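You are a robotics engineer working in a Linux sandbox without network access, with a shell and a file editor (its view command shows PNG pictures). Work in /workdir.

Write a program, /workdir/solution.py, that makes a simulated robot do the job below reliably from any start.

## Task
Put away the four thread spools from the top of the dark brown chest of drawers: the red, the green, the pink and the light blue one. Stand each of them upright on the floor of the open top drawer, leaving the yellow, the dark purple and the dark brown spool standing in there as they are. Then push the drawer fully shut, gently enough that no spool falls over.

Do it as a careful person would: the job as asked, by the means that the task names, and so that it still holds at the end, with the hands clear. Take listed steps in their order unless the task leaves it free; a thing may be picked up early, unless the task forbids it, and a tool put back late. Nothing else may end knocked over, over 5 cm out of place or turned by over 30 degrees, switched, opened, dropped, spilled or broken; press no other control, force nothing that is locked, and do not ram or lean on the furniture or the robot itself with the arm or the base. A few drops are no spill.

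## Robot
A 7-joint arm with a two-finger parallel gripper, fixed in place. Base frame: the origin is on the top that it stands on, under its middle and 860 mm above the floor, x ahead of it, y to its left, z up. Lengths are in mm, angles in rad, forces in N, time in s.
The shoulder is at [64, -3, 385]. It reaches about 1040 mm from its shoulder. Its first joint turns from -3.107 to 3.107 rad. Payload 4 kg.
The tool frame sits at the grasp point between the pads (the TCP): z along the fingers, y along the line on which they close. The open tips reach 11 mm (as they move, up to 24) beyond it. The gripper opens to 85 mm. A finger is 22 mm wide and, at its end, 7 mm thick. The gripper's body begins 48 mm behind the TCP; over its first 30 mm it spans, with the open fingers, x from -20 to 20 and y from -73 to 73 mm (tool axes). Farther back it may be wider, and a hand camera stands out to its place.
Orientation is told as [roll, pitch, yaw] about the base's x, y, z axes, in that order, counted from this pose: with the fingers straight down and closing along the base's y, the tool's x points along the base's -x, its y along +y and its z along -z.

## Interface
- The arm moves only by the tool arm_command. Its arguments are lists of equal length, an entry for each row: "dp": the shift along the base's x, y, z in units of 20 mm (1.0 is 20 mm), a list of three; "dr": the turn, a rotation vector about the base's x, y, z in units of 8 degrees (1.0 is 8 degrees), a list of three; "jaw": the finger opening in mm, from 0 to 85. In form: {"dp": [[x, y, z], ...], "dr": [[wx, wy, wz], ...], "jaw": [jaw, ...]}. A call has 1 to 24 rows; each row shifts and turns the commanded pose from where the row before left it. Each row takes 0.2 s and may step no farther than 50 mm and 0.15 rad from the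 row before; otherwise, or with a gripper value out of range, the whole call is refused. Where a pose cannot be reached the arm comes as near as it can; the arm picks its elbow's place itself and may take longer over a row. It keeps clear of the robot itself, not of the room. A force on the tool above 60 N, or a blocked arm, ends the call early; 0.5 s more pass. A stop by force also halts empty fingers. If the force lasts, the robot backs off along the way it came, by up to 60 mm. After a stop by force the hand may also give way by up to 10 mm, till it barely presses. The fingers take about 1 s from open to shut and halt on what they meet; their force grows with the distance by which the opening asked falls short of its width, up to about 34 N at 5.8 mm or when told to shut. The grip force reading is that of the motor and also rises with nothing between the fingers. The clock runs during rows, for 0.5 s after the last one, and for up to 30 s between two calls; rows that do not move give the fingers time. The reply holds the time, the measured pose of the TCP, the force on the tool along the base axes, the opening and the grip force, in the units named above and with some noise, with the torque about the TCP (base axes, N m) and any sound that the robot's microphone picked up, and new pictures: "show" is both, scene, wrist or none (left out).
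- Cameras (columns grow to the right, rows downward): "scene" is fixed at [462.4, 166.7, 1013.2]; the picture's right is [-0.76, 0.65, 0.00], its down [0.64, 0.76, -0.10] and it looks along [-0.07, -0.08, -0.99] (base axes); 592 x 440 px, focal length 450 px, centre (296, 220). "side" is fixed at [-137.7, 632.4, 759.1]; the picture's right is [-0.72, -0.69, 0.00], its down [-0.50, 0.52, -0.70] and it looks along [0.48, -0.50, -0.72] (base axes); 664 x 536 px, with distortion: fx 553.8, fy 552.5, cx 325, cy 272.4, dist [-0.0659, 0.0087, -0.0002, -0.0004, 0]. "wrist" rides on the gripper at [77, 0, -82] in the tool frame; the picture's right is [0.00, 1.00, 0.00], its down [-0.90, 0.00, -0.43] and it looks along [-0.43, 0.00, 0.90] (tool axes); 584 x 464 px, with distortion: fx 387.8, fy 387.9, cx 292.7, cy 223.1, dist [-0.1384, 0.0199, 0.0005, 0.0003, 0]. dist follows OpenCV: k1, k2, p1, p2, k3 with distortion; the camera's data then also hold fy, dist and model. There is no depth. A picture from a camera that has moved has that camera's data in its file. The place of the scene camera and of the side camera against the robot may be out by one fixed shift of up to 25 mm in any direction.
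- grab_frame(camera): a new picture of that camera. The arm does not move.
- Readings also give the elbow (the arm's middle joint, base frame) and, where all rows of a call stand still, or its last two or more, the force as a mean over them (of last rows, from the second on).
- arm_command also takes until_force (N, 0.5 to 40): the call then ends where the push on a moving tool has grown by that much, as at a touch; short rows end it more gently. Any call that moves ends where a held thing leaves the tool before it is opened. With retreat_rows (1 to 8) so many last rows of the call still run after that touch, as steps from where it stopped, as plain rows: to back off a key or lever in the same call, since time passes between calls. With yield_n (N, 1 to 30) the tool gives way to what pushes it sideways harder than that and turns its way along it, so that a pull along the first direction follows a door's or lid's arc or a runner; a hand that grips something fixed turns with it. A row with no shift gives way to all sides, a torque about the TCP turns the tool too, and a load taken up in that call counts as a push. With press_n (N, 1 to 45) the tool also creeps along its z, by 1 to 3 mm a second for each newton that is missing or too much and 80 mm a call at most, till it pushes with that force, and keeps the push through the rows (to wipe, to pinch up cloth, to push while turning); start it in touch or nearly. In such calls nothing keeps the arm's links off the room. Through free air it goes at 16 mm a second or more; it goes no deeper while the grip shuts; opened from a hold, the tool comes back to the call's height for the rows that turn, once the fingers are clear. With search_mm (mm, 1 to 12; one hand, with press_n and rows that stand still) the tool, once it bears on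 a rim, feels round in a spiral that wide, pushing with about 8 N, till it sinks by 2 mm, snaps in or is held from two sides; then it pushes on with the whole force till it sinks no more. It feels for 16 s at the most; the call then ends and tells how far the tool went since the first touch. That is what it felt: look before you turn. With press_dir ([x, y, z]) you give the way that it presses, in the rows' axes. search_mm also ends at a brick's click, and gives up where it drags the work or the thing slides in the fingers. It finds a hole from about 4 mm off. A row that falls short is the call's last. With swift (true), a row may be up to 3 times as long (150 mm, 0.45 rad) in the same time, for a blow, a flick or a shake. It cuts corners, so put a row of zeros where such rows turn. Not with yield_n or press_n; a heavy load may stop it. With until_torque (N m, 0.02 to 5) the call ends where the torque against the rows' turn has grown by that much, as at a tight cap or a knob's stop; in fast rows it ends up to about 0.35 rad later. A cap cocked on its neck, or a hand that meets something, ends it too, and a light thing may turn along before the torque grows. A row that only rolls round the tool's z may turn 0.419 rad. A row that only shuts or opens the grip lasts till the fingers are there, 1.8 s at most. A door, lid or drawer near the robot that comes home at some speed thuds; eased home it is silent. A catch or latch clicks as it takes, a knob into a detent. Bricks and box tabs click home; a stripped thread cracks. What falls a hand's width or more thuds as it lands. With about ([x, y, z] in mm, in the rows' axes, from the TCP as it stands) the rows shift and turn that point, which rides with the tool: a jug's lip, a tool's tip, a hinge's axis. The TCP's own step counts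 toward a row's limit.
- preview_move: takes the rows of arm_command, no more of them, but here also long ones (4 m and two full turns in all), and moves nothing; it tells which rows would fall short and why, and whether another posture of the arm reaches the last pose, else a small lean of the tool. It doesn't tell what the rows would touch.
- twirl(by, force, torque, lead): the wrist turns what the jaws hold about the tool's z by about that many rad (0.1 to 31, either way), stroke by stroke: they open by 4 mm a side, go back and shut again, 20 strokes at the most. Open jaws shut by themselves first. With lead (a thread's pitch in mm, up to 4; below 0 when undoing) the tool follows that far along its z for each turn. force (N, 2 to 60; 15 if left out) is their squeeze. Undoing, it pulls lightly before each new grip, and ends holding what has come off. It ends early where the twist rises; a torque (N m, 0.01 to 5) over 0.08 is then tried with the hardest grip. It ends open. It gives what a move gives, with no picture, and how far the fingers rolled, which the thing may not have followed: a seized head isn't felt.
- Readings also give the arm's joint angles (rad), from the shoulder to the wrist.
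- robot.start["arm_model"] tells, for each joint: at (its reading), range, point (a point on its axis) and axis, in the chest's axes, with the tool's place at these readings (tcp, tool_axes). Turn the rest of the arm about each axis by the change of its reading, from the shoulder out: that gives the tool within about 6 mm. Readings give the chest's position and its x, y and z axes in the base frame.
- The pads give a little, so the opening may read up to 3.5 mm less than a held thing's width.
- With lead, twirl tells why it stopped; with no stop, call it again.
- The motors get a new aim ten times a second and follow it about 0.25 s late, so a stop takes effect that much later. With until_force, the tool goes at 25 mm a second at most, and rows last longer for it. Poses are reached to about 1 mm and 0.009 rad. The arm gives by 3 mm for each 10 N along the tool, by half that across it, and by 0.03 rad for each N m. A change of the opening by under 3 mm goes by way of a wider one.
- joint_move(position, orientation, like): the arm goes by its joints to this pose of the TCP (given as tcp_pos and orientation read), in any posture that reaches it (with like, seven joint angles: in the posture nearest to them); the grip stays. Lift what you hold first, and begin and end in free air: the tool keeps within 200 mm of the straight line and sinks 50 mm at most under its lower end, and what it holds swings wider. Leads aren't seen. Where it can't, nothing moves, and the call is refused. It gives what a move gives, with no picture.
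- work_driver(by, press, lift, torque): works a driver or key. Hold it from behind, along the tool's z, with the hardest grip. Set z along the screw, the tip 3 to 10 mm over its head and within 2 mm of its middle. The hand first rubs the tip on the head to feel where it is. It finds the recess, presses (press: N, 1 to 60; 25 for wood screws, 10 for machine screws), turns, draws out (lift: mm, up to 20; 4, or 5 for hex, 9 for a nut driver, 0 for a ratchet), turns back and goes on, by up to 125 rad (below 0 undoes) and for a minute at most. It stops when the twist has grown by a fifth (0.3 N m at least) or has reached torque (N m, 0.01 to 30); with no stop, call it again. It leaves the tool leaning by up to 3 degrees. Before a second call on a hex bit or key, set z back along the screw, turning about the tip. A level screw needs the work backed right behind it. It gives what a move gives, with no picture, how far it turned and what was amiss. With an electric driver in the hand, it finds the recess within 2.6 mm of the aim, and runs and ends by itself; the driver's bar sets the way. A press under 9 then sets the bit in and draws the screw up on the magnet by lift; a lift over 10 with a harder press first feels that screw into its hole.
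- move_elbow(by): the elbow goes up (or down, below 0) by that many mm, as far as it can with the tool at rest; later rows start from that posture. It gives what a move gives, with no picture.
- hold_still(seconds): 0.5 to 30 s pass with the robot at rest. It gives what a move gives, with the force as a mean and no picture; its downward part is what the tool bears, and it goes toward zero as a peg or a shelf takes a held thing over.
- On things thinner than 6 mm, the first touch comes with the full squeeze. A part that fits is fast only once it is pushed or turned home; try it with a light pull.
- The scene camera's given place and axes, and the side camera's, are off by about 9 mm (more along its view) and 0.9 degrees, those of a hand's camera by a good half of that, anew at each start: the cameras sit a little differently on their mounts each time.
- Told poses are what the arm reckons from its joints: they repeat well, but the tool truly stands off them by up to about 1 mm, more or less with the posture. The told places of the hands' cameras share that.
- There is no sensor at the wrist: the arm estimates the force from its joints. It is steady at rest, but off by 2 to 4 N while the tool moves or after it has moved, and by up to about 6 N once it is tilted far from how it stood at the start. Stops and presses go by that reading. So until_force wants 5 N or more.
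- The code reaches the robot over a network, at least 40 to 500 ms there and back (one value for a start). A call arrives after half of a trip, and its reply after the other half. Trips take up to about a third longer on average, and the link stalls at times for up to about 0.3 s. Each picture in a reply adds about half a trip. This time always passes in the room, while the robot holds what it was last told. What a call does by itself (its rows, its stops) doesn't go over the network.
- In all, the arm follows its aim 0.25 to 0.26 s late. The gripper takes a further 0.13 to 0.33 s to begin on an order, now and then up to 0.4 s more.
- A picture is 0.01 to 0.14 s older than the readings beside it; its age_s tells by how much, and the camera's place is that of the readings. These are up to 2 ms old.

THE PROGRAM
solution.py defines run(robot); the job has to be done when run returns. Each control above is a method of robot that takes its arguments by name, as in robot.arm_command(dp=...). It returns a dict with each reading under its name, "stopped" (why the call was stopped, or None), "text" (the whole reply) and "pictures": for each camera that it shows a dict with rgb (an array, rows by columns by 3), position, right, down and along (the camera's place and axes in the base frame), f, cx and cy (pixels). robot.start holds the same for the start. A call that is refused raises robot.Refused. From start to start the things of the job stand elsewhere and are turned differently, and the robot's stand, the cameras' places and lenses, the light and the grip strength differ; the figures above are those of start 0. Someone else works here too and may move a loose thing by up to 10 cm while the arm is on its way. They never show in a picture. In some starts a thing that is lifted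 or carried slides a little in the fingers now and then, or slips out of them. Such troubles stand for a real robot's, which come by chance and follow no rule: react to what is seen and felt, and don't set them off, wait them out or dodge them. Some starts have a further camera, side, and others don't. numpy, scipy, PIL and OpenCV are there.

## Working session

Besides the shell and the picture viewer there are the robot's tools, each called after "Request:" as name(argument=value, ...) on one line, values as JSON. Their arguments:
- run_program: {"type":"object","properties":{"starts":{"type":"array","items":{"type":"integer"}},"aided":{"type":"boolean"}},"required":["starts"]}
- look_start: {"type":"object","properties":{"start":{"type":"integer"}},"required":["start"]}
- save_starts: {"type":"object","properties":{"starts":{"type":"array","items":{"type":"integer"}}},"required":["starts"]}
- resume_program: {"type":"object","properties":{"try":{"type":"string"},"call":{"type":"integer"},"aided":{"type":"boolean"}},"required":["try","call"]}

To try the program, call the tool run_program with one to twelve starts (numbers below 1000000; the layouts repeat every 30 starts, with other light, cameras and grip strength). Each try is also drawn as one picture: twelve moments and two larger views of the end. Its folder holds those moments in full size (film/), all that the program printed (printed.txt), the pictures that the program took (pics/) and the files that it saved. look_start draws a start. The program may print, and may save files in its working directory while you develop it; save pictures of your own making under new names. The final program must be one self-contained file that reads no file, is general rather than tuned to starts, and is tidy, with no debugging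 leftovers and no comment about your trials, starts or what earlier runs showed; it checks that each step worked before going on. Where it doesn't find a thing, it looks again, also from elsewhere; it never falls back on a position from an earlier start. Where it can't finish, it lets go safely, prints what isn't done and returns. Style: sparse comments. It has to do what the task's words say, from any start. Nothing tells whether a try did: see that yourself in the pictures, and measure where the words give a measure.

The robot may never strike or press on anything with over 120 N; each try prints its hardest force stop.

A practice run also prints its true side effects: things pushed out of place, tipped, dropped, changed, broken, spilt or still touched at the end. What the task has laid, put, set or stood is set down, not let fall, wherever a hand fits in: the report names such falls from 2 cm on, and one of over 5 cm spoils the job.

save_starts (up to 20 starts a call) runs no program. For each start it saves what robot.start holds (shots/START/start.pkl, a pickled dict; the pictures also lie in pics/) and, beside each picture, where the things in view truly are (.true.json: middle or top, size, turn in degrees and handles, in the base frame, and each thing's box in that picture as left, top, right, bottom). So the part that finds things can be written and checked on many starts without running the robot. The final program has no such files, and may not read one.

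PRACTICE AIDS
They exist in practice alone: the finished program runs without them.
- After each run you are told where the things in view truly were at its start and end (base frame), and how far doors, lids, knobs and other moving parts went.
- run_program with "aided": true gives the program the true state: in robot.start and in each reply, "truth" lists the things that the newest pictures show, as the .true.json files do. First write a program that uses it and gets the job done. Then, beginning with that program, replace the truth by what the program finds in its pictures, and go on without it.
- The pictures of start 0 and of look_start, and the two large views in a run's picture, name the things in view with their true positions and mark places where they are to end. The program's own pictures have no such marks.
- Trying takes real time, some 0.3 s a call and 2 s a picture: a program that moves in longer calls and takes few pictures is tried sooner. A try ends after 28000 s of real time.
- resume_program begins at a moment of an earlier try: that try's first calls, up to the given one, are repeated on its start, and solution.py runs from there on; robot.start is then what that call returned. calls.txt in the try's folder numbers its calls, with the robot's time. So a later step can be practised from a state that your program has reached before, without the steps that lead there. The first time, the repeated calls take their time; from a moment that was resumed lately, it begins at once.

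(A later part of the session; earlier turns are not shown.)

View /workdir/m1.png

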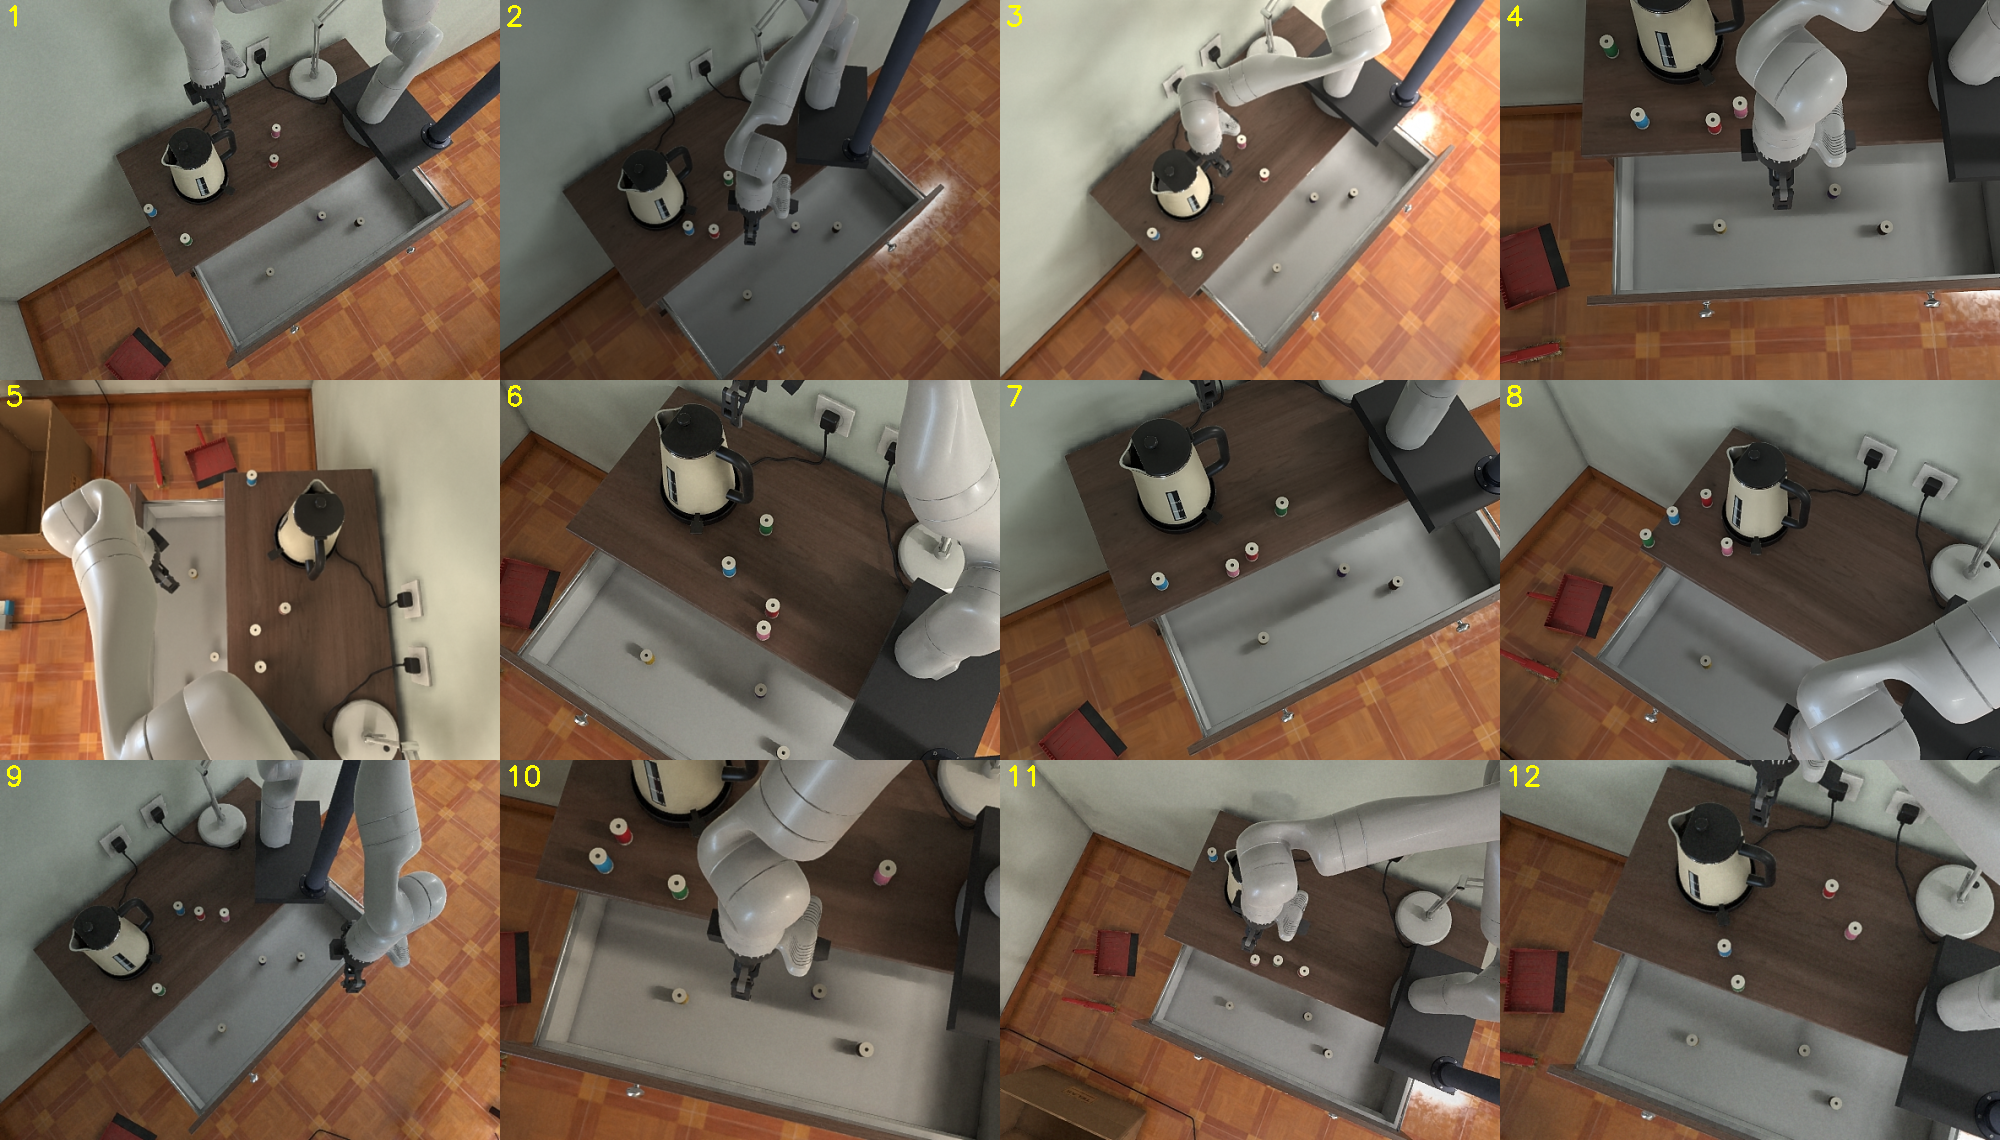

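View /workdir/m2.png

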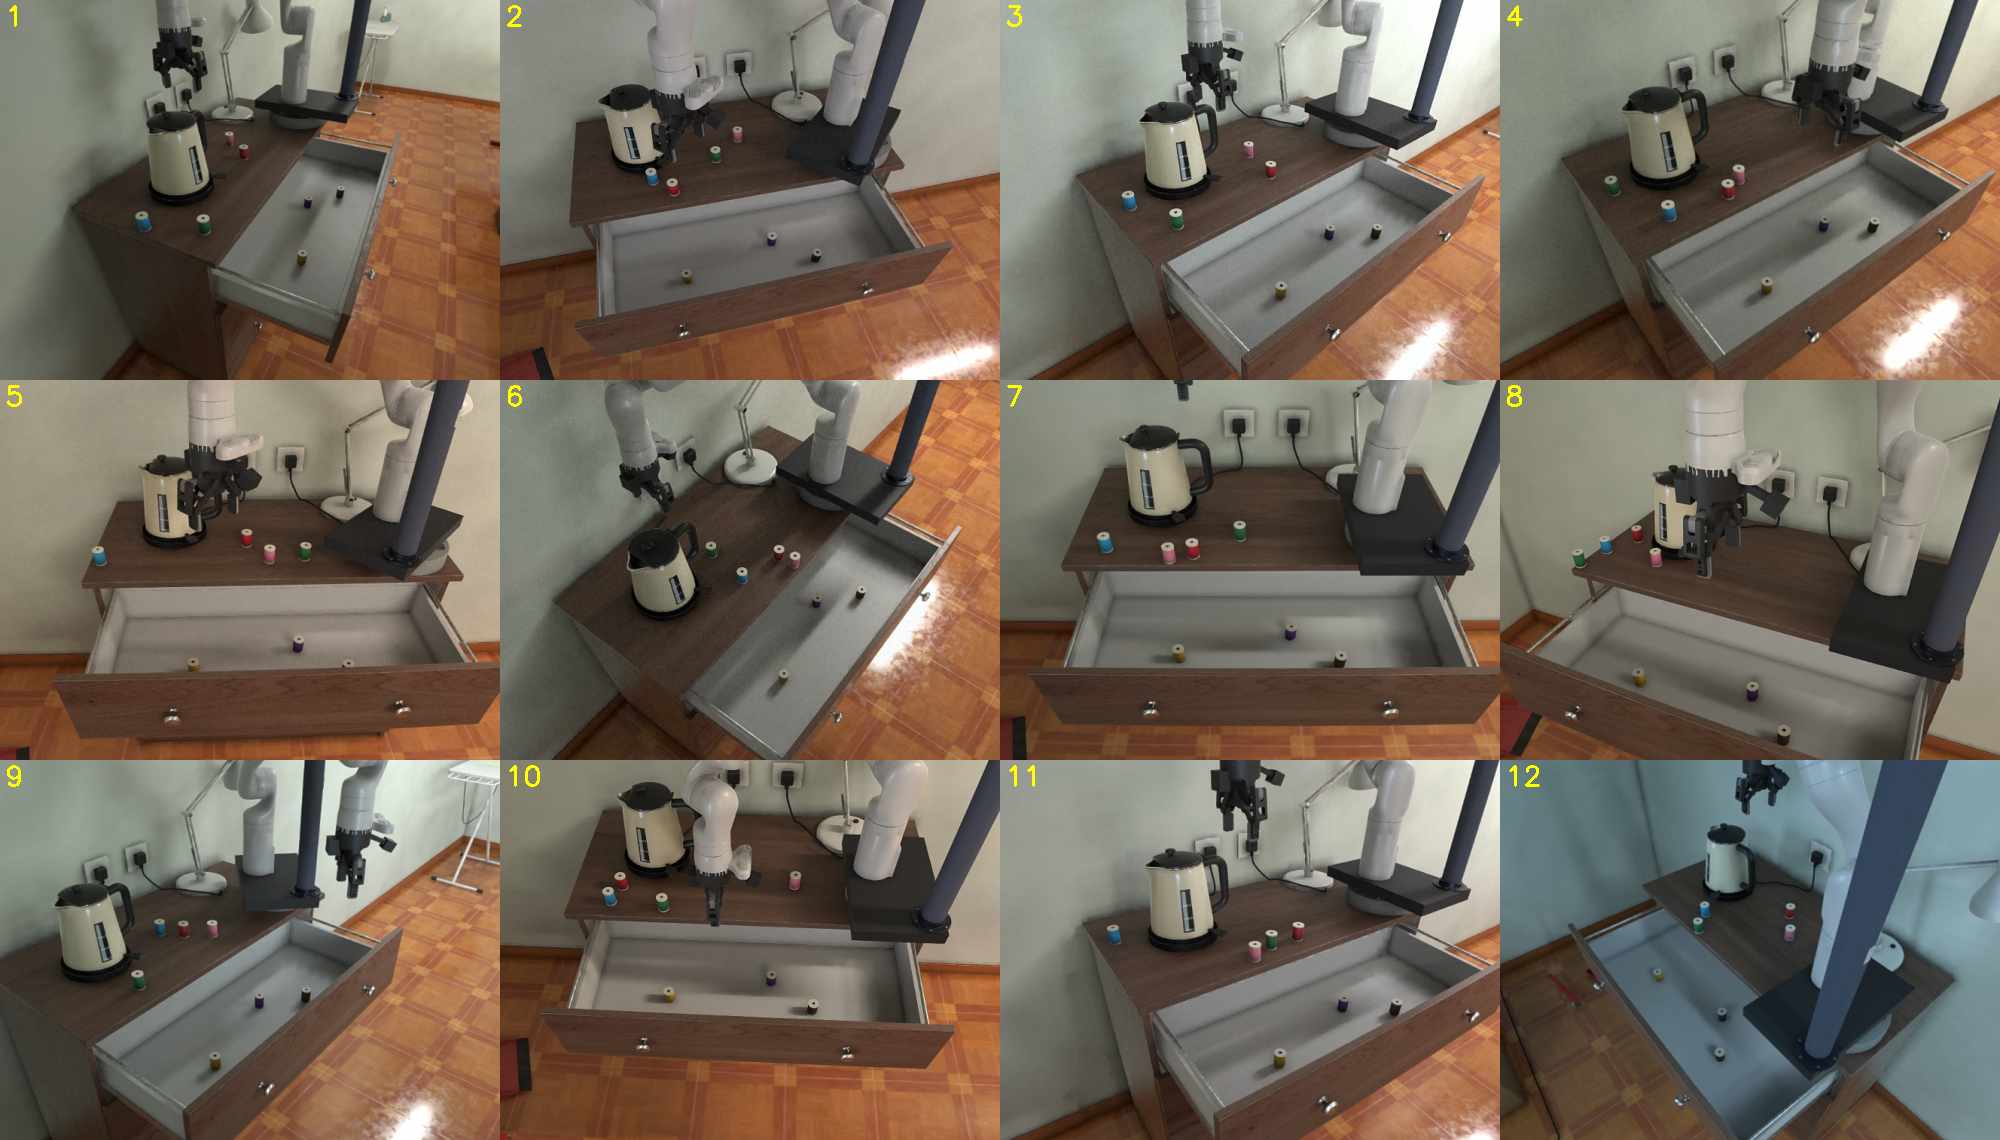

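View /workdir/m3.png

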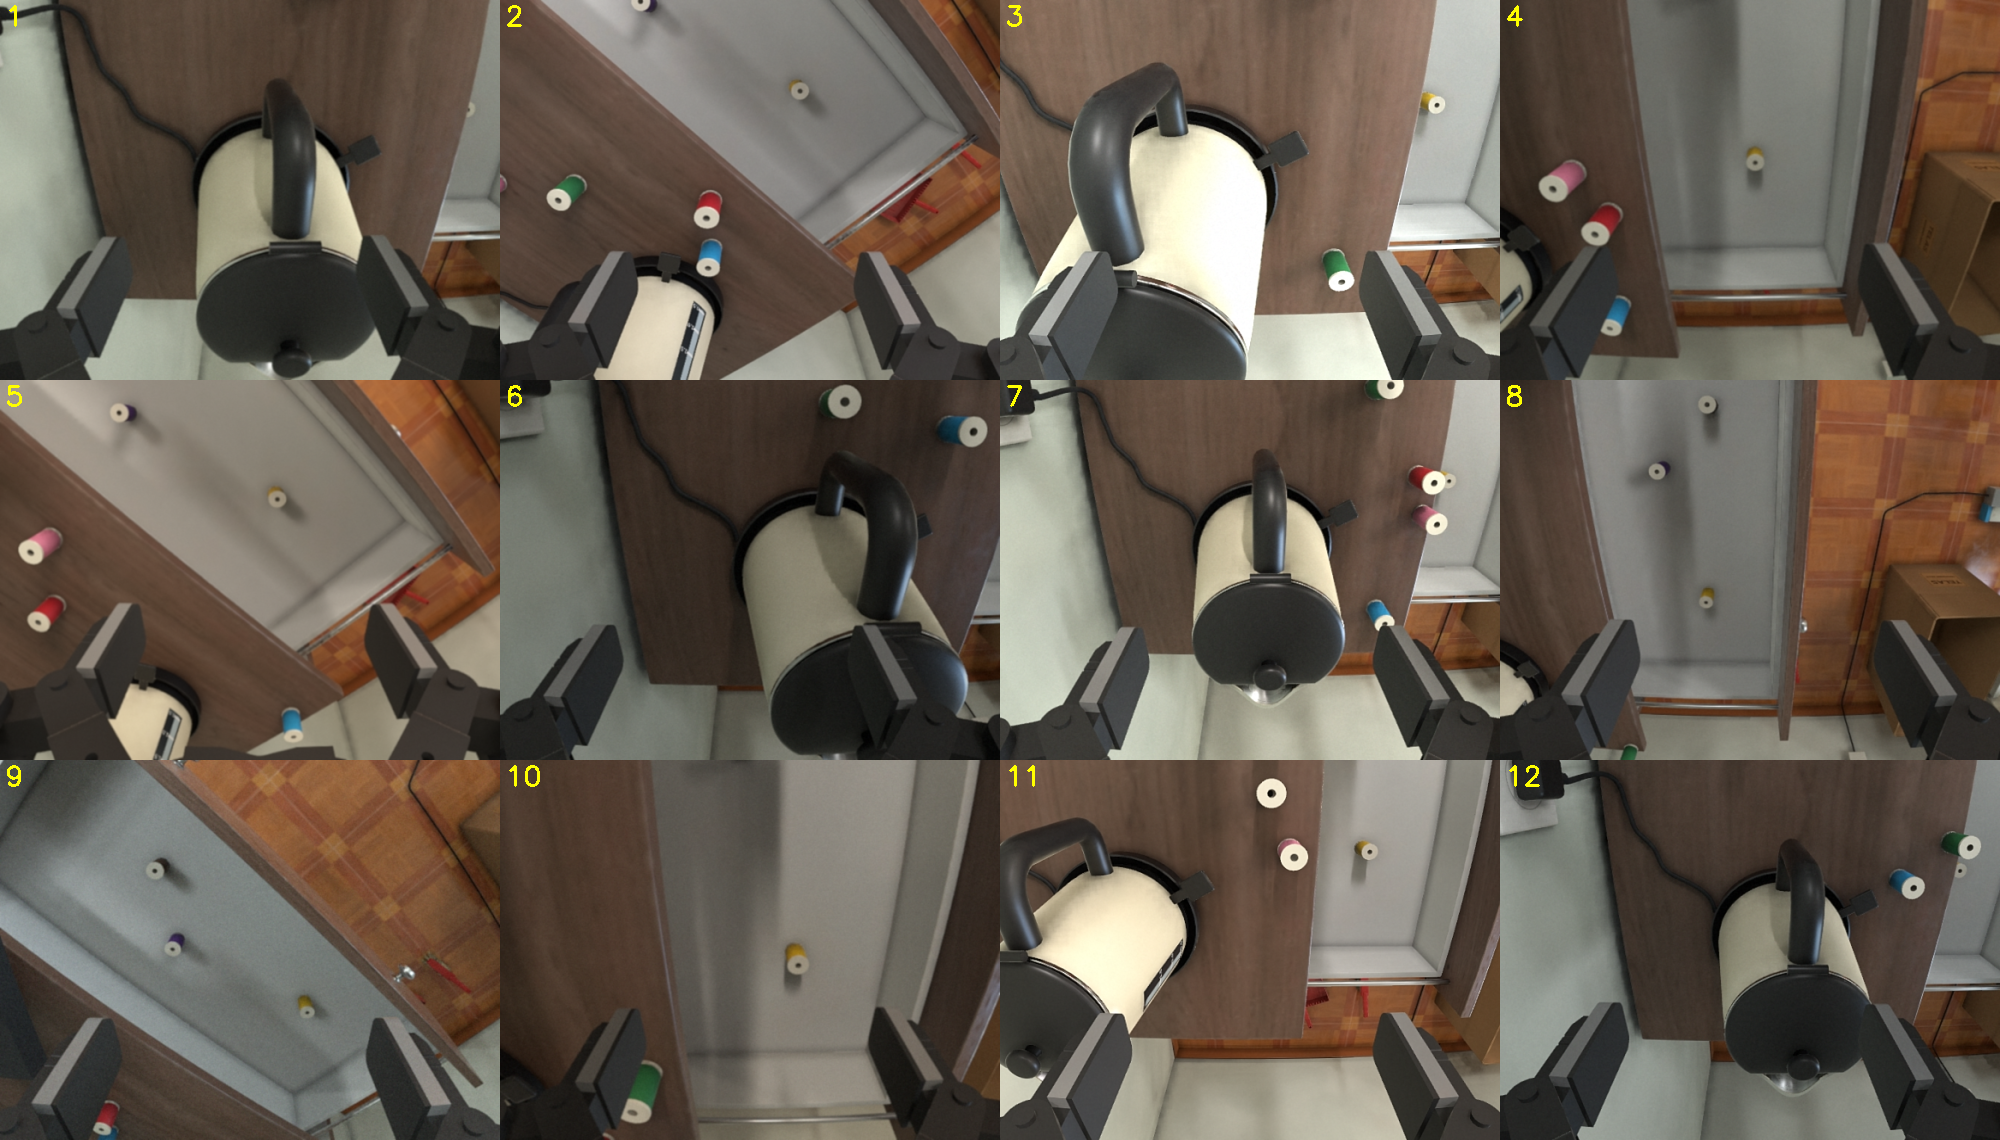

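```bash
cd /workdir; cat > solution.py <<'E'
import numpy as np, pickle
from scipy.spatial.transform import Rotation as Rot
R0=np.diag([-1.,1,-1])
def pose(r): return np.array(r['tcp_pos'],float), Rot.from_euler('xyz',r['orientation']).as_matrix()@R0
def tool(yaw,tilt=0): return Rot.from_euler('z',yaw).as_matrix()@Rot.from_euler('y',tilt).as_matrix()@R0
def run(robot):
    S={'r':robot.start}; log=[]
    def go(p,R,jaw=85,show='none',via=None):
        p0,Ra=pose(S['r']); d=np.array(p)-p0; w=Rot.from_matrix(R@Ra.T).as_rotvec()
        n=int(max(np.linalg.norm(d)/35,np.linalg.norm(w)/0.14))+1
        kw=dict(dp=[(d/n/20).tolist()]*n,dr=[(w/n/np.radians(8)).tolist()]*n,jaw=[jaw]*n)
        print('PREVIEW',robot.preview_move(**kw)['text'][:200])
        S['r']=r=robot.arm_command(show=show,**kw)
        print(np.round(p),r['tcp_pos'],r['orientation'],r['joint angles'],r['elbow'],r['stopped'],r['time'],r['wrist_force'])
        return r
    def snap(name,cams):
        S['r']=r=robot.hold_still(seconds=0.5)
        print('   ',r['tcp_pos'],r['orientation'])
        for c in cams:
            g=robot.grab_frame(camera=c); log.append((name,c,g))
        print(list(g.keys()))
    go([330,380,400],tool(0))
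    go([400,200,400],tool(np.pi/2)); snap('a',['wrist'])
    go([400,200,400],tool(np.pi)); snap('b',['wrist'])
    go([550,100,400],tool(np.pi)); snap('c',['wrist'])
    go([650,-100,350],tool(np.pi)); snap('d',['wrist'])
    go([600,100,330],tool(np.pi*1.5)); snap('e',['wrist'])
    go([600,100,330],tool(np.pi*1.0))
    go([600,50,330],tool(np.pi*.5)); snap('f',['wrist'])
    go([380,300,250],tool(np.pi*.5))
    for k,y in enumerate([45,90,135,180,225,270]):
        go([200,320,250],tool(np.radians(y))); snap('g%d'%y,['side','scene'])
    go([200,320,250],tool(np.radians(225)),jaw=45); snap('h',['side','wrist'])
    go([200,320,250],tool(np.radians(225)),jaw=0); snap('i',['side','wrist'])
    pickle.dump(log,open('log.pkl','wb'))
E
```

```text
(no output)
```

Request:
run_program(starts=[0], aided=true)

```text
start 0: the program ran to its end; ended at 43 s after 70 calls; force stops 0; side effects: none; picture: runs/003_start0/film.png
truly, at the start (base frame, mm): thread spool middle [415.0, 99.0, 23.0], turned 93.0 degrees; top chest drawer inside top [350.0, 193.0, -217.0], turned 180.0 degrees; thread spool middle [685.0, 82.0, 23.0], turned -43.0 degrees; thread spool middle [506.0, 15.0, 23.0], turned 123.0 degrees; thread spool middle [391.0, -15.0, 23.0], turned 66.0 degrees; top chest drawer middle [350.0, 256.0, -169.0], slid to 300.0 (shut 0.0, open 343.0)
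truly, at the end (base frame, mm): top chest drawer inside top [350.0, 193.0, -217.0], turned 180.0 degrees; thread spool middle [685.0, 82.0, 23.0], turned -43.0 degrees; thread spool middle [506.0, 15.0, 23.0], turned 123.0 degrees; thread spool middle [391.0, -15.0, 23.0], turned 66.0 degrees; top chest drawer middle [350.0, 256.0, -169.0], slid to 300.0 (shut 0.0, open 343.0); thread spool middle [180.0, 253.0, -195.0], turned 150.0 degrees
truly, parts that move: top chest drawer slides from 0 (shut) to 343 (open) mm: 300 at the start, 300 to 300 on the way, 300 at the end; kettle lid turns from 0 (shut) to 82 (open) degrees: -0 at the start, -0 to -0 on the way, -0 at the end; kettle switch turns from 0 (shut) to 14 (open) degrees: 0 at the start, 0 to 0 on the way, 0 at the end
] [199.6, 319.8, 249.5] [-0.002, -0.002, 2.363] [0.34, 1.26, -1.861, 2.033, 1.164, 1.676, 3.063] [440.1, 120.0, 519.9] None 29.2 [-1.5, -0.5, -0.5]
    [199.6, 319.9, 249.7] [-0.004, 0.0, 2.361]
['stopped', 'text', 'taken', 'truth', 'pictures']
PREVIEW would fall short: row 2, 3, 4, 5, 6 (row 2: joint 6, 7 at its end (1 is at the shoulder); short by 1.0 mm and 0.087 rad; another posture of the arm reaches the last pose)
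[200 320 250] [199.0, 320.1, 249.4] [-0.002, 0.0, 2.529] [0.485, 1.525, -2.138, 2.037, 1.25, 2.047, 3.058] [438.9, 181.9, 408.8] None 31.7 [0.6, 0.6, -1.1]
    [199.2, 320.3, 249.9] [-0.002, 0.002, 2.529]
['stopped', 'text', 'taken', 'truth', 'pictures']
PREVIEW would fall short: row 1, 2, 3, 4, 5, 6, 7, 8, 9, 10 (row 1: joint 6, 7 at its end (1 is at the shoulder); short by 1.0 mm and 0.14 rad; another posture of the arm reaches the last pose)
[200 320 250] [198.6, 319.6, 249.8] [-0.002, 0.002, 2.538] [0.487, 1.524, -2.138, 2.039, 1.248, 2.049, 3.063] [437.9, 182.9, 410.0] None 33.9 [0.2, 1.2, -1.1]
    [198.6, 319.6, 249.8] [-0.002, 0.002, 2.538]
['stopped', 'text', 'taken', 'truth', 'pictures']
PREVIEW would fall short: row 1, 2, 3, 4, 5, 6, 7, 8, 9, 10, 11, 12, 13, 14, 15, 16 (row 1: joint 6, 7 at its end (1 is at the shoulder); short by 1.0 mm and 0.122 rad; another posture of the arm reaches the 
[200 320 250] [197.1, 319.4, 249.7] [-0.002, 0.003, 2.538] [0.489, 1.522, -2.136, 2.04, 1.246, 2.046, 3.058] [438.0, 183.9, 411.0] None 36.1 [0.1, 0.7, -0.5]
    [197.2, 319.4, 249.7] [-0.002, 0.002, 2.538]
['stopped', 'text', 'taken', 'truth', 'pictures']
PREVIEW would fall short: row 1, 2, 3, 4, 5, 6, 7, 8, 9, 10 (row 1: joint 6, 7 at its end (1 is at the shoulder); short by 1.0 mm and 0.14 rad; another posture of the arm reaches the last pose)
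[200 320 250] [196.7, 318.7, 249.8] [-0.002, 0.001, 2.546] [0.489, 1.522, -2.138, 2.044, 1.244, 2.046, 3.063] [438.0, 183.9, 411.0] None 38.8 [-0.5, 0.7, -0.5]
    [196.7, 318.7, 249.8] [-0.002, 0.001, 2.546]
['stopped', 'text', 'taken', 'truth', 'pictures']
PREVIEW would fall short: row 1, 2, 3, 4, 5, 6, 7, 8, 9, 10 (row 1: joint 6, 7 at its end (1 is at the shoulder); short by 1.0 mm and 0.14 rad; another posture of the arm reaches the last pose)
[200 320 250] [195.7, 318.4, 249.6] [-0.007, 0.004, 2.555] [0.49, 1.52, -2.138, 2.049, 1.246, 2.044, 3.065] [438.0, 185.0, 411.0] None 41.5 [-1.0, 0.8, 0.3]
    [195.7, 318.4, 249.6] [-0.007, 0.004, 2.555]
['stopped', 'text', 'taken', 'truth', 'pictures']
```

```bash
cd /workdir; ls runs/003_start0 runs/003_start0/pics | head -70; grep -v "^\['st" runs/003_start0/printed.txt | cut -c1-210 | head -34; head -20 runs/003_start0/calls.txt | cut -c1-200
```

```text
runs/003_start0:
calls.txt
film
film.png
log.pkl
pics
printed.txt
solution.py

runs/003_start0/pics:
000_scene.json
000_scene.png
000_side.json
000_side.png
000_wrist.json
000_wrist.png
007_wrist.json
007_wrist.png
011_wrist.json
011_wrist.png
016_wrist.json
016_wrist.png
020_wrist.json
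020_wrist.png
024_wrist.json
024_wrist.png
031_wrist.json
031_wrist.png
038_side.json
038_side.png
039_scene.json
039_scene.png
043_side.json
043_side.png
044_scene.json
044_scene.png
048_side.json
048_side.png
049_scene.json
049_scene.png
053_side.json
053_side.png
054_scene.json
054_scene.png
058_side.json
058_side.png
059_scene.json
059_scene.png
063_side.json
063_side.png
064_scene.json
064_scene.png
068_side.json
068_side.png
069_wrist.json
069_wrist.png
074_side.json
074_side.png
075_wrist.json
075_wrist.png
PREVIEW every row is in reach
[330 380 400] [329.9, 380.2, 400.1] [0.002, 0.0, -0.002] [0.822, 0.396, -0.195, 1.389, 0.077, 1.363, 2.122] [174.1, 113.9, 774.1] None 1.5 [0.3, 1.7, -0.2]
PREVIEW every row is in reach
[400 200 400] [399.0, 200.5, 399.8] [-0.002, 0.0, 1.571] [-0.182, 1.114, -2.065, 1.607, 1.049, 1.993, 3.058] [426.1, -83.0, 574.8] None 5.8 [0.3, 1.6, -0.4]
    [399.0, 200.5, 399.7] [-0.002, 0.0, 1.571]
PREVIEW would fall short: row 1, 2, 3, 4, 5, 6, 7, 8, 9, 10, 11, 12 (row 1: joint 6, 7 at its end (1 is at the shoulder); short by 1.0 mm and 0.087 rad; another posture of the arm reaches the last pose)
[400 200 400] [398.1, 201.1, 399.4] [-0.002, 0.0, 1.614] [-0.152, 1.155, -2.117, 1.609, 1.079, 2.049, 3.06] [435.8, -73.2, 559.9] None 8.6 [1.2, 1.7, -1.0]
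    [398.1, 201.0, 399.4] [-0.002, 0.0, 1.614]
PREVIEW would fall short: row 1, 2, 3, 4, 5, 6, 7, 8, 9, 10, 11 (row 1: joint 6, 7 at its end (1 is at the shoulder); short by 17.0 mm and 0.14 rad; another posture of the arm reaches the last pose)
[550 100 400] [398.1, 201.0, 399.4] [-0.002, 0.0, 1.614] [-0.152, 1.155, -2.117, 1.609, 1.079, 2.049, 3.06] [435.8, -73.2, 559.9] None 10.7 [1.2, 1.5, -1.0]
    [398.1, 201.1, 399.4] [-0.002, 0.0, 1.614]
PREVIEW would fall short: row 1, 2, 3, 4, 5, 6, 7, 8, 9, 10, 11, 12 (row 1: joint 6, 7 at its end (1 is at the shoulder); short by 32.0 mm and 0.122 rad; another posture of the arm reaches the last pose)
[ 650 -100  350] [398.5, 199.4, 399.4] [-0.009, -0.005, 1.623] [-0.161, 1.157, -2.126, 1.62, 1.082, 2.046, 3.067] [436.1, -76.1, 558.9] None 12.7 [1.7, 1.0, -1.1]
    [398.4, 199.7, 399.5] [-0.007, -0.003, 1.621]
PREVIEW would fall short: row 1, 2, 3, 4, 5, 6, 7, 8, 9, 10, 11, 12, 13, 14, 15, 16, 17, 18, 19, 20, 21, 22, 23 (row 1: joint 6, 7 at its end (1 is at the shoulder); short by 11.0 mm and 0.122 rad; another po
[600 100 330] [397.6, 199.2, 398.0] [-0.007, -0.003, 1.621] [-0.161, 1.159, -2.122, 1.623, 1.079, 2.044, 3.061] [435.9, -75.9, 558.1] None 14.8 [1.5, 1.4, -0.9]
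    [397.7, 199.5, 398.1] [-0.007, -0.003, 1.621]
PREVIEW would fall short: row 1, 2, 3, 4, 5, 6, 7, 8, 9, 10, 11 (row 1: joint 6, 7 at its end (1 is at the shoulder); short by 21.0 mm and 0.14 rad; another posture of the arm reaches the last pose)
[600 100 330] [397.7, 199.5, 398.1] [-0.007, -0.003, 1.621] [-0.159, 1.159, -2.122, 1.623, 1.08, 2.044, 3.061] [435.9, -75.9, 558.1] None 16.9 [1.6, 1.5, -0.4]
PREVIEW would fall short: row 1, 2, 3, 4, 5, 6, 7, 8 (row 1: joint 6, 7 at its end (1 is at the shoulder); short by 29.0 mm and 0.0 rad; another posture of the arm reaches the last pose)
[600  50 330] [399.8, 197.8, 396.9] [-0.007, -0.003, 1.621] [-0.164, 1.162, -2.122, 1.621, 1.084, 2.046, 3.068] [435.9, -78.0, 557.1] None 17.8 [1.1, 1.2, -0.5]
    [399.7, 197.9, 397.0] [-0.007, -0.003, 1.621]
PREVIEW every row is in reach
[380 300 250] [379.1, 299.6, 249.3] [0.0, 0.002, 1.572] [0.035, 1.281, -1.765, 1.747, 1.248, 1.705, 2.882] [462.0, 0.9, 511.0] None 20.8 [0.0, 0.3, -1.1]
PREVIEW every row is in reach
[200 320 250] [199.9, 319.4, 250.3] [-0.009, -0.005, 0.782] [0.284, 0.82, -1.442, 2.03, 0.911, 1.182, 1.796] [354.0, 73.9, 677.1] None 22.7 [0.6, 0.2, -1.5]
    [200.3, 319.4, 250.3] [-0.005, -0.002, 0.782]
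PREVIEW every row is in reach
[200 320 250] [199.8, 320.3, 250.1] [0.005, -0.003, 1.571] [0.271, 0.981, -1.602, 2.03, 1.019, 1.34, 2.466] [396.9, 80.9, 624.1] None 25.9 [-1.1, 0.8, -0.4]
    [199.8, 320.2, 250.1] [0.003, -0.004, 1.567]
PREVIEW every row is in reach
[200 320 250] [199.6, 319.8, 249.5] [-0.002, -0.002, 2.363] [0.34, 1.26, -1.861, 2.033, 1.164, 1.676, 3.063] [440.1, 120.0, 519.9] None 29.2 [-1.5, -0.5, -0.5]
    [199.6, 319.9, 249.7] [-0.004, 0.0, 2.361]
PREVIEW would fall short: row 2, 3, 4, 5, 6 (row 2: joint 6, 7 at its end (1 is at the shoulder); short by 1.0 mm and 0.087 rad; another posture of the arm reaches the last pose)
1 0.1 s preview_move
2 1.5 s arm_command
3 1.6 s preview_move
4 5.8 s arm_command
5 6.8 s hold_still
6 6.9 s grab_frame
7 7.0 s preview_move
8 8.6 s arm_command
9 9.7 s hold_still
10 9.7 s grab_frame
11 9.9 s preview_move
12 10.7 s arm_command
13 11.7 s hold_still
14 11.8 s grab_frame
15 11.9 s preview_move
16 12.7 s arm_command
17 13.8 s hold_still
18 13.9 s grab_frame
19 14.0 s preview_move
20 14.8 s arm_command
```

View /workdir/runs/003_start0/film.png

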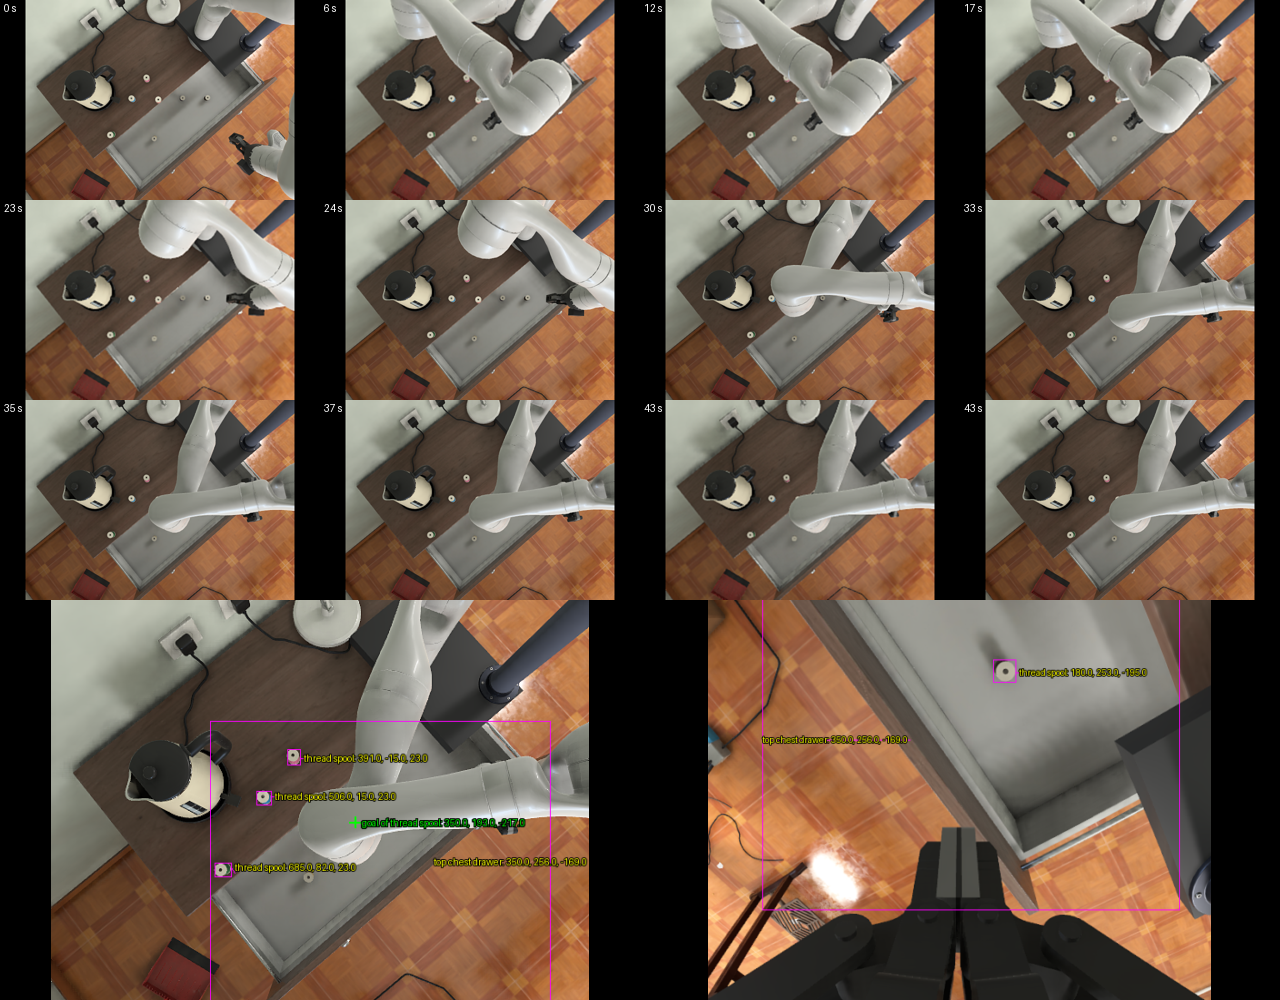

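```bash
mkdir -p /workdir/dev; cd /workdir; cat > dev/base0.py <<'E'
import numpy as np, pickle, cv2
from scipy.spatial.transform import Rotation as Rot
R0=np.diag([-1.,1,-1])
def pose(r): return np.array(r['tcp_pos'],float), Rot.from_euler('xyz',r['orientation']).as_matrix()@R0
def tool(yaw,tilt=0): return Rot.from_euler('z',yaw).as_matrix()@Rot.from_euler('y',tilt).as_matrix()@R0
class Kin:
    def __init__(s,st):
        m=st['arm_model']; C=np.array(st['chest axes']).T; o=np.array(st['chest position'])
        s.q0=np.array(m['at']); s.lim=np.array(m['range']); s.pt=np.array(m['point'])@C.T+o
        s.ax=np.array(m['axis'])@C.T; s.ax/=np.linalg.norm(s.ax,axis=1)[:,None]
        s.p=C@np.array(m['tcp'])+o; s.R=Rot.from_matrix(C@np.array(m['tool_axes']).T).as_matrix()
    def fk(s,q):
        R=np.eye(3); t=np.zeros(3); P=[];A=[]
        Rs=Rot.from_rotvec(s.ax*(q-s.q0)[:,None]).as_matrix()
        for i in range(7):
            P.append(R@s.pt[i]+t); A.append(R@s.ax[i])
            t=t+R@(s.pt[i]-Rs[i]@s.pt[i]); R=R@Rs[i]
        return R@s.p+t,R@s.R,np.array(P),np.array(A)
    def ik(s,p,R,q3=0):
        az=np.arctan2(p[1],p[0]-60); yaw=np.arctan2(R[1,0],R[0,0])
        q=np.array([az,0.6,q3,1.5,0,1.0,(yaw-az+np.pi)%(2*np.pi)-np.pi])
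        for it in range(60):
            a,B,P,A=s.fk(q); e=np.r_[p-a,300*Rot.from_matrix(R@B.T).as_rotvec()]
            if np.linalg.norm(e)<.05: break
            J=np.vstack([np.cross(A,a-P).T,300*A.T]); J[:,2]=0
            d=J.T@np.linalg.solve(J@J.T+25*np.eye(6),e); q=q+d*min(1,.4/abs(d).max())
        return q,np.linalg.norm(e)
class Bot:
    def __init__(s,robot): s.robot=robot; s.r=robot.start; s.k=Kin(robot.start); s.log=[]; s.jaw=85
    def rep(s,tag):
        r=s.r; print(tag,r['tcp_pos'],r['orientation'],r['joint angles'],r['stopped'],r['time'],r['wrist_force'],r['grip_width'],r['finger_force'])
    def go(s,p,R=None,jaw=None,step=35,**kw):
        if jaw is not None: s.jaw=jaw
        p0,Ra=pose(s.r); R=Ra if R is None else R; d=np.array(p)-p0; w=Rot.from_matrix(R@Ra.T).as_rotvec()
        n=min(24,int(max(np.linalg.norm(d)/step,np.linalg.norm(w)/0.14))+1)
        s.r=s.robot.arm_command(dp=[(d/n/20).tolist()]*n,dr=[(w/n/np.radians(8)).tolist()]*n,jaw=[s.jaw]*n,**kw); s.rep('go %s'%np.round(p)); return s.r
    def jm(s,p,R):
        p=np.array(p,float); q,e=s.k.ik(p,R)
        try: s.r=s.robot.joint_move(position=p.tolist(),orientation=Rot.from_matrix(R@R0).as_euler('xyz').tolist(),like=q.tolist())
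        except s.robot.Refused as x: print('REFUSED',x)
        s.rep('jm %s %s'%(np.round(p),q.round(2)))
    def snap(s,name,cams):
        for c in cams:
            g=s.robot.grab_frame(camera=c); s.log.append((name,c,g,{k:v for k,v in s.r.items() if k!='pictures'}))
    def save(s): pickle.dump(s.log,open('log.pkl','wb'))
E
cat > dev/e1.py <<'E'
def run(robot):
    b=Bot(robot)
    b.go([330,380,400],tool(0))
    b.jm([400,200,400],tool(np.pi)); b.snap('b',['wrist'])
    b.go([550,200,380],tool(np.pi)); b.snap('c',['wrist'])
    b.go([650,-50,330],tool(np.pi)); b.snap('d',['wrist'])
    b.jm([600,100,330],tool(np.pi*1.5)); b.snap('e',['wrist'])
    b.jm([600,50,330],tool(np.pi*.5,0.1)); b.snap('f',['wrist'])
    b.jm([450,100,250],tool(np.pi*.6,-0.3)); b.snap('f2',['wrist'])
    b.jm([450,100,300],tool(np.pi))
    for k,y in enumerate([100,145,190,235,280,325,370]):
        b.jm([200,320,250],tool(np.radians(y))); b.snap('g%d'%y,['side'])
    b.jm([200,320,250],tool(np.radians(315)))
    b.go([200,320,250],jaw=45); b.snap('h',['side','wrist'])
    b.go([200,320,250],jaw=0); b.snap('i',['side','wrist'])
    b.save()
E
cat dev/base0.py dev/e1.py > solution.py
```

```text
(no output)
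```

Request:
run_program(starts=[0], aided=true)

```text
start 0: the program ran to its end; ended at 69 s after 35 calls; force stops 0; side effects: none; picture: runs/004_start0/film.png
truly, at the start (base frame, mm): thread spool middle [415.0, 99.0, 23.0], turned 93.0 degrees; top chest drawer inside top [350.0, 193.0, -217.0], turned 180.0 degrees; thread spool middle [685.0, 82.0, 23.0], turned -43.0 degrees; thread spool middle [506.0, 15.0, 23.0], turned 123.0 degrees; thread spool middle [391.0, -15.0, 23.0], turned 66.0 degrees; top chest drawer middle [350.0, 256.0, -169.0], slid to 300.0 (shut 0.0, open 343.0)
truly, at the end (base frame, mm): thread spool middle [415.0, 99.0, 23.0], turned 93.0 degrees; top chest drawer inside top [350.0, 193.0, -217.0], turned 180.0 degrees; thread spool middle [685.0, 82.0, 23.0], turned -43.0 degrees; thread spool middle [506.0, 15.0, 23.0], turned 123.0 degrees; thread spool middle [391.0, -15.0, 23.0], turned 66.0 degrees; top chest drawer middle [350.0, 256.0, -169.0], slid to 300.0 (shut 0.0, open 343.0)
truly, parts that move: top chest drawer slides from 0 (shut) to 343 (open) mm: 300 at the start, 300 to 300 on the way, 300 at the end; kettle lid turns from 0 (shut) to 82 (open) degrees: -0 at the start, -0 to -0 on the way, -0 at the end; kettle switch turns from 0 (shut) to 14 (open) degrees: 0 at the start, 0 to 0 on the way, 0 at the end
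None 18.7 [-1.6, 0.1, -2.3] 85.2 0.0
jm [600.  50. 330.] [ 0.15  0.62  0.    1.24  0.1   1.3  -1.75] [599.9, 49.8, 330.1] [0.003, 0.098, 1.576] [0.171, 0.621, 0.049, 1.236, 0.07, 1.302, -1.716] None 28.6 [-0.6, -1.3, -0.7] 85.2 0.1
jm [450. 100. 250.] [ 0.03  0.47  0.    1.86 -0.36  0.94 -1.05] [450.2, 100.1, 249.9] [-0.002, -0.3, 1.885] [0.03, 0.466, 0.003, 1.859, -0.363, 0.935, -1.049] None 31.5 [0.9, 0.9, -1.0] 85.2 0.0
jm [450. 100. 300.] [ 0.25  0.34  0.    1.81 -0.    0.99 -0.25] [450.0, 100.2, 299.9] [-0.002, 0.002, -3.142] [0.246, 0.337, -0.002, 1.815, -0.002, 0.988, -0.246] None 34.7 [-1.2, 0.2, -1.7] 85.2 0.0
jm [200. 320. 250.] [ 1.16  0.31  0.    2.06 -0.    0.77 -2.55] [199.7, 319.6, 249.6] [-0.002, -0.002, 1.743] [1.164, 0.312, 0.01, 2.059, -0.003, 0.766, -2.548] None 42.1 [-0.4, 2.0, -0.6] 85.2 0.1
jm [200. 320. 250.] [ 1.16  0.31  0.    2.06 -0.    0.77 -1.77] [200.1, 319.7, 249.5] [0.002, -0.002, 2.531] [1.154, 0.316, 0.003, 2.056, -0.005, 0.771, -1.759] None 45.2 [-0.2, -0.5, -0.6] 85.2 0.0
jm [200. 320. 250.] [ 1.16  0.31  0.    2.06 -0.    0.77 -0.98] [200.3, 320.1, 250.0] [0.004, -0.002, -2.97] [1.117, 0.319, -0.047, 2.051, 0.021, 0.777, -1.004] None 48.4 [-1.5, 1.0, 0.0] 85.2 0.1
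jm [200. 320. 250.] [ 1.16  0.31  0.    2.06 -0.    0.77 -0.19] [199.8, 319.7, 249.7] [0.003, -0.002, -2.178] [1.117, 0.318, -0.051, 2.054, 0.026, 0.773, -0.222] None 51.5 [-0.6, 0.5, -0.6] 85.2 0.0
jm [200. 320. 250.] [ 1.16  0.31  0.    2.06 -0.    0.77  0.59] [199.9, 319.8, 249.8] [0.002, 0.0, -1.398] [1.112, 0.316, -0.058, 2.056, 0.028, 0.77, 0.559] None 54.7 [-1.1, 0.3, -0.9] 85.2 0.0
jm [200. 320. 250.] [ 1.16  0.31  0.    2.06 -0.    0.77  1.38] [200.2, 320.0, 250.1] [0.002, -0.002, -0.614] [1.145, 0.314, -0.012, 2.058, 0.007, 0.77, 1.363] None 57.9 [-1.9, -0.1, -0.2] 85.2 0.0
jm [200. 320. 250.] [ 1.16  0.31  0.    2.06 -0.    0.77  2.16] [199.9, 319.9, 249.8] [0.005, -0.002, 0.171] [1.087, 0.316, -0.084, 2.058, 0.035, 0.764, 2.121] None 61.0 [-1.3, -0.4, -0.9] 85.2 0.1
jm [200. 320. 250.] [ 1.16  0.31  0.    2.06 -0.    0.77  1.2 ] [199.9, 320.1, 249.8] [0.0, -0.002, -0.782] [1.119, 0.318, -0.047, 2.054, 0.023, 0.771, 1.18] None 64.6 [-1.2, 1.1, -0.9] 85.2 0.1
go [200 320 250] [199.9, 320.0, 249.7] [0.0, -0.002, -0.782] [1.119, 0.318, -0.045, 2.054, 0.023, 0.771, 1.18] None 66.2 [-1.1, 1.1, -0.7] 45.2 0.0
go [200 320 250] [199.7, 320.2, 250.8] [0.0, -0.002, -0.782] [1.119, 0.316, -0.047, 2.053, 0.023, 0.775, 1.18] None 68.2 [0.2, 0.9, -0.2] 0.0 27.6
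```

```bash
cd /workdir; head -4 runs/004_start0/printed.txt | cut -c1-220; cat > dev/viz.py <<'E'
import numpy as np, cv2, pickle
def grid(ims,n,path,size=None):
    if size is not None: ims=[cv2.resize(i,size,interpolation=cv2.INTER_CUBIC) for i in ims]
    ims=list(ims)
    while len(ims)%n: ims.append(np.zeros_like(ims[0]))
    cv2.imwrite(path,cv2.cvtColor(np.vstack([np.hstack(ims[i:i+n]) for i in range(0,len(ims),n)]),cv2.COLOR_RGB2BGR))
def proj(c,P):
    P=np.asarray(P,float); d=P-c['position']; z=d@c['along']; x=d@c['right']/z; y=d@c['down']/z
    if 'dist' in c:
        k1,k2,p1,p2,k3=c['dist']; r=x*x+y*y; g=1+r*(k1+r*(k2+r*k3))
        x,y=x*g+2*p1*x*y+p2*(r+2*x*x),y*g+p1*(r+2*y*y)+2*p2*x*y
    return np.stack([c['f']*x+c['cx'],c.get('fy',c['f'])*y+c['cy']],-1)
E
python3 - <<'E'
import sys; sys.path.insert(0,'dev')
from viz import *
L=pickle.load(open('runs/004_start0/log.pkl','rb'))
grid([g['pictures'][c]['rgb'] for n,c,g,r in L if c=='wrist'][:6],3,'m1.png')
ims=[]
for n,c,g,r in L:
    if c=='side':
        p=g['pictures'][c]; ims.append(p['rgb'][:300,100:400])
grid(ims[:9],3,'m2.png',(600,600))
print(L[0][2]['text'][:400], L[0][2]['taken'], L[0][3].keys())
E
```

```text
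go [330 380 400] [329.4, 379.8, 400.5] [0.0, 0.0, -0.002] [0.822, 0.394, -0.195, 1.389, 0.077, 1.365, 2.122] None 1.5 [0.2, 1.2, -0.1] 85.2 0.1
jm [400. 200. 400.] [ 0.53  0.22  0.    1.63 -0.    1.29 -0.53] [400.1, 200.0, 400.3] [0.0, 0.0, 3.14] [0.518, 0.222, -0.014, 1.627, 0.003, 1.295, -0.534] None 10.0 [0.6, -0.2, -0.3] 85.2 0.1
go [550 200 380] [550.5, 199.6, 378.9] [0.002, -0.002, 3.14] [0.398, 0.552, 0.026, 1.196, -0.012, 1.398, -0.375] None 11.8 [-0.7, 1.5, -0.8] 85.2 0.1
go [650 -50 330] [649.5, -49.8, 330.5] [-0.002, -0.002, 3.142] [-0.063, 0.735, 0.056, 1.016, -0.04, 1.393, 0.11] None 14.2 [0.4, 0.6, 0.1] 85.2 0.0
taken  dict_keys(['stopped', 'text', 'time', 'tcp_pos', 'orientation', 'wrist_force', 'moment', 'grip_width', 'finger_force', 'joint angles', 'elbow', 'chest position', 'chest axes', 'truth'])
```

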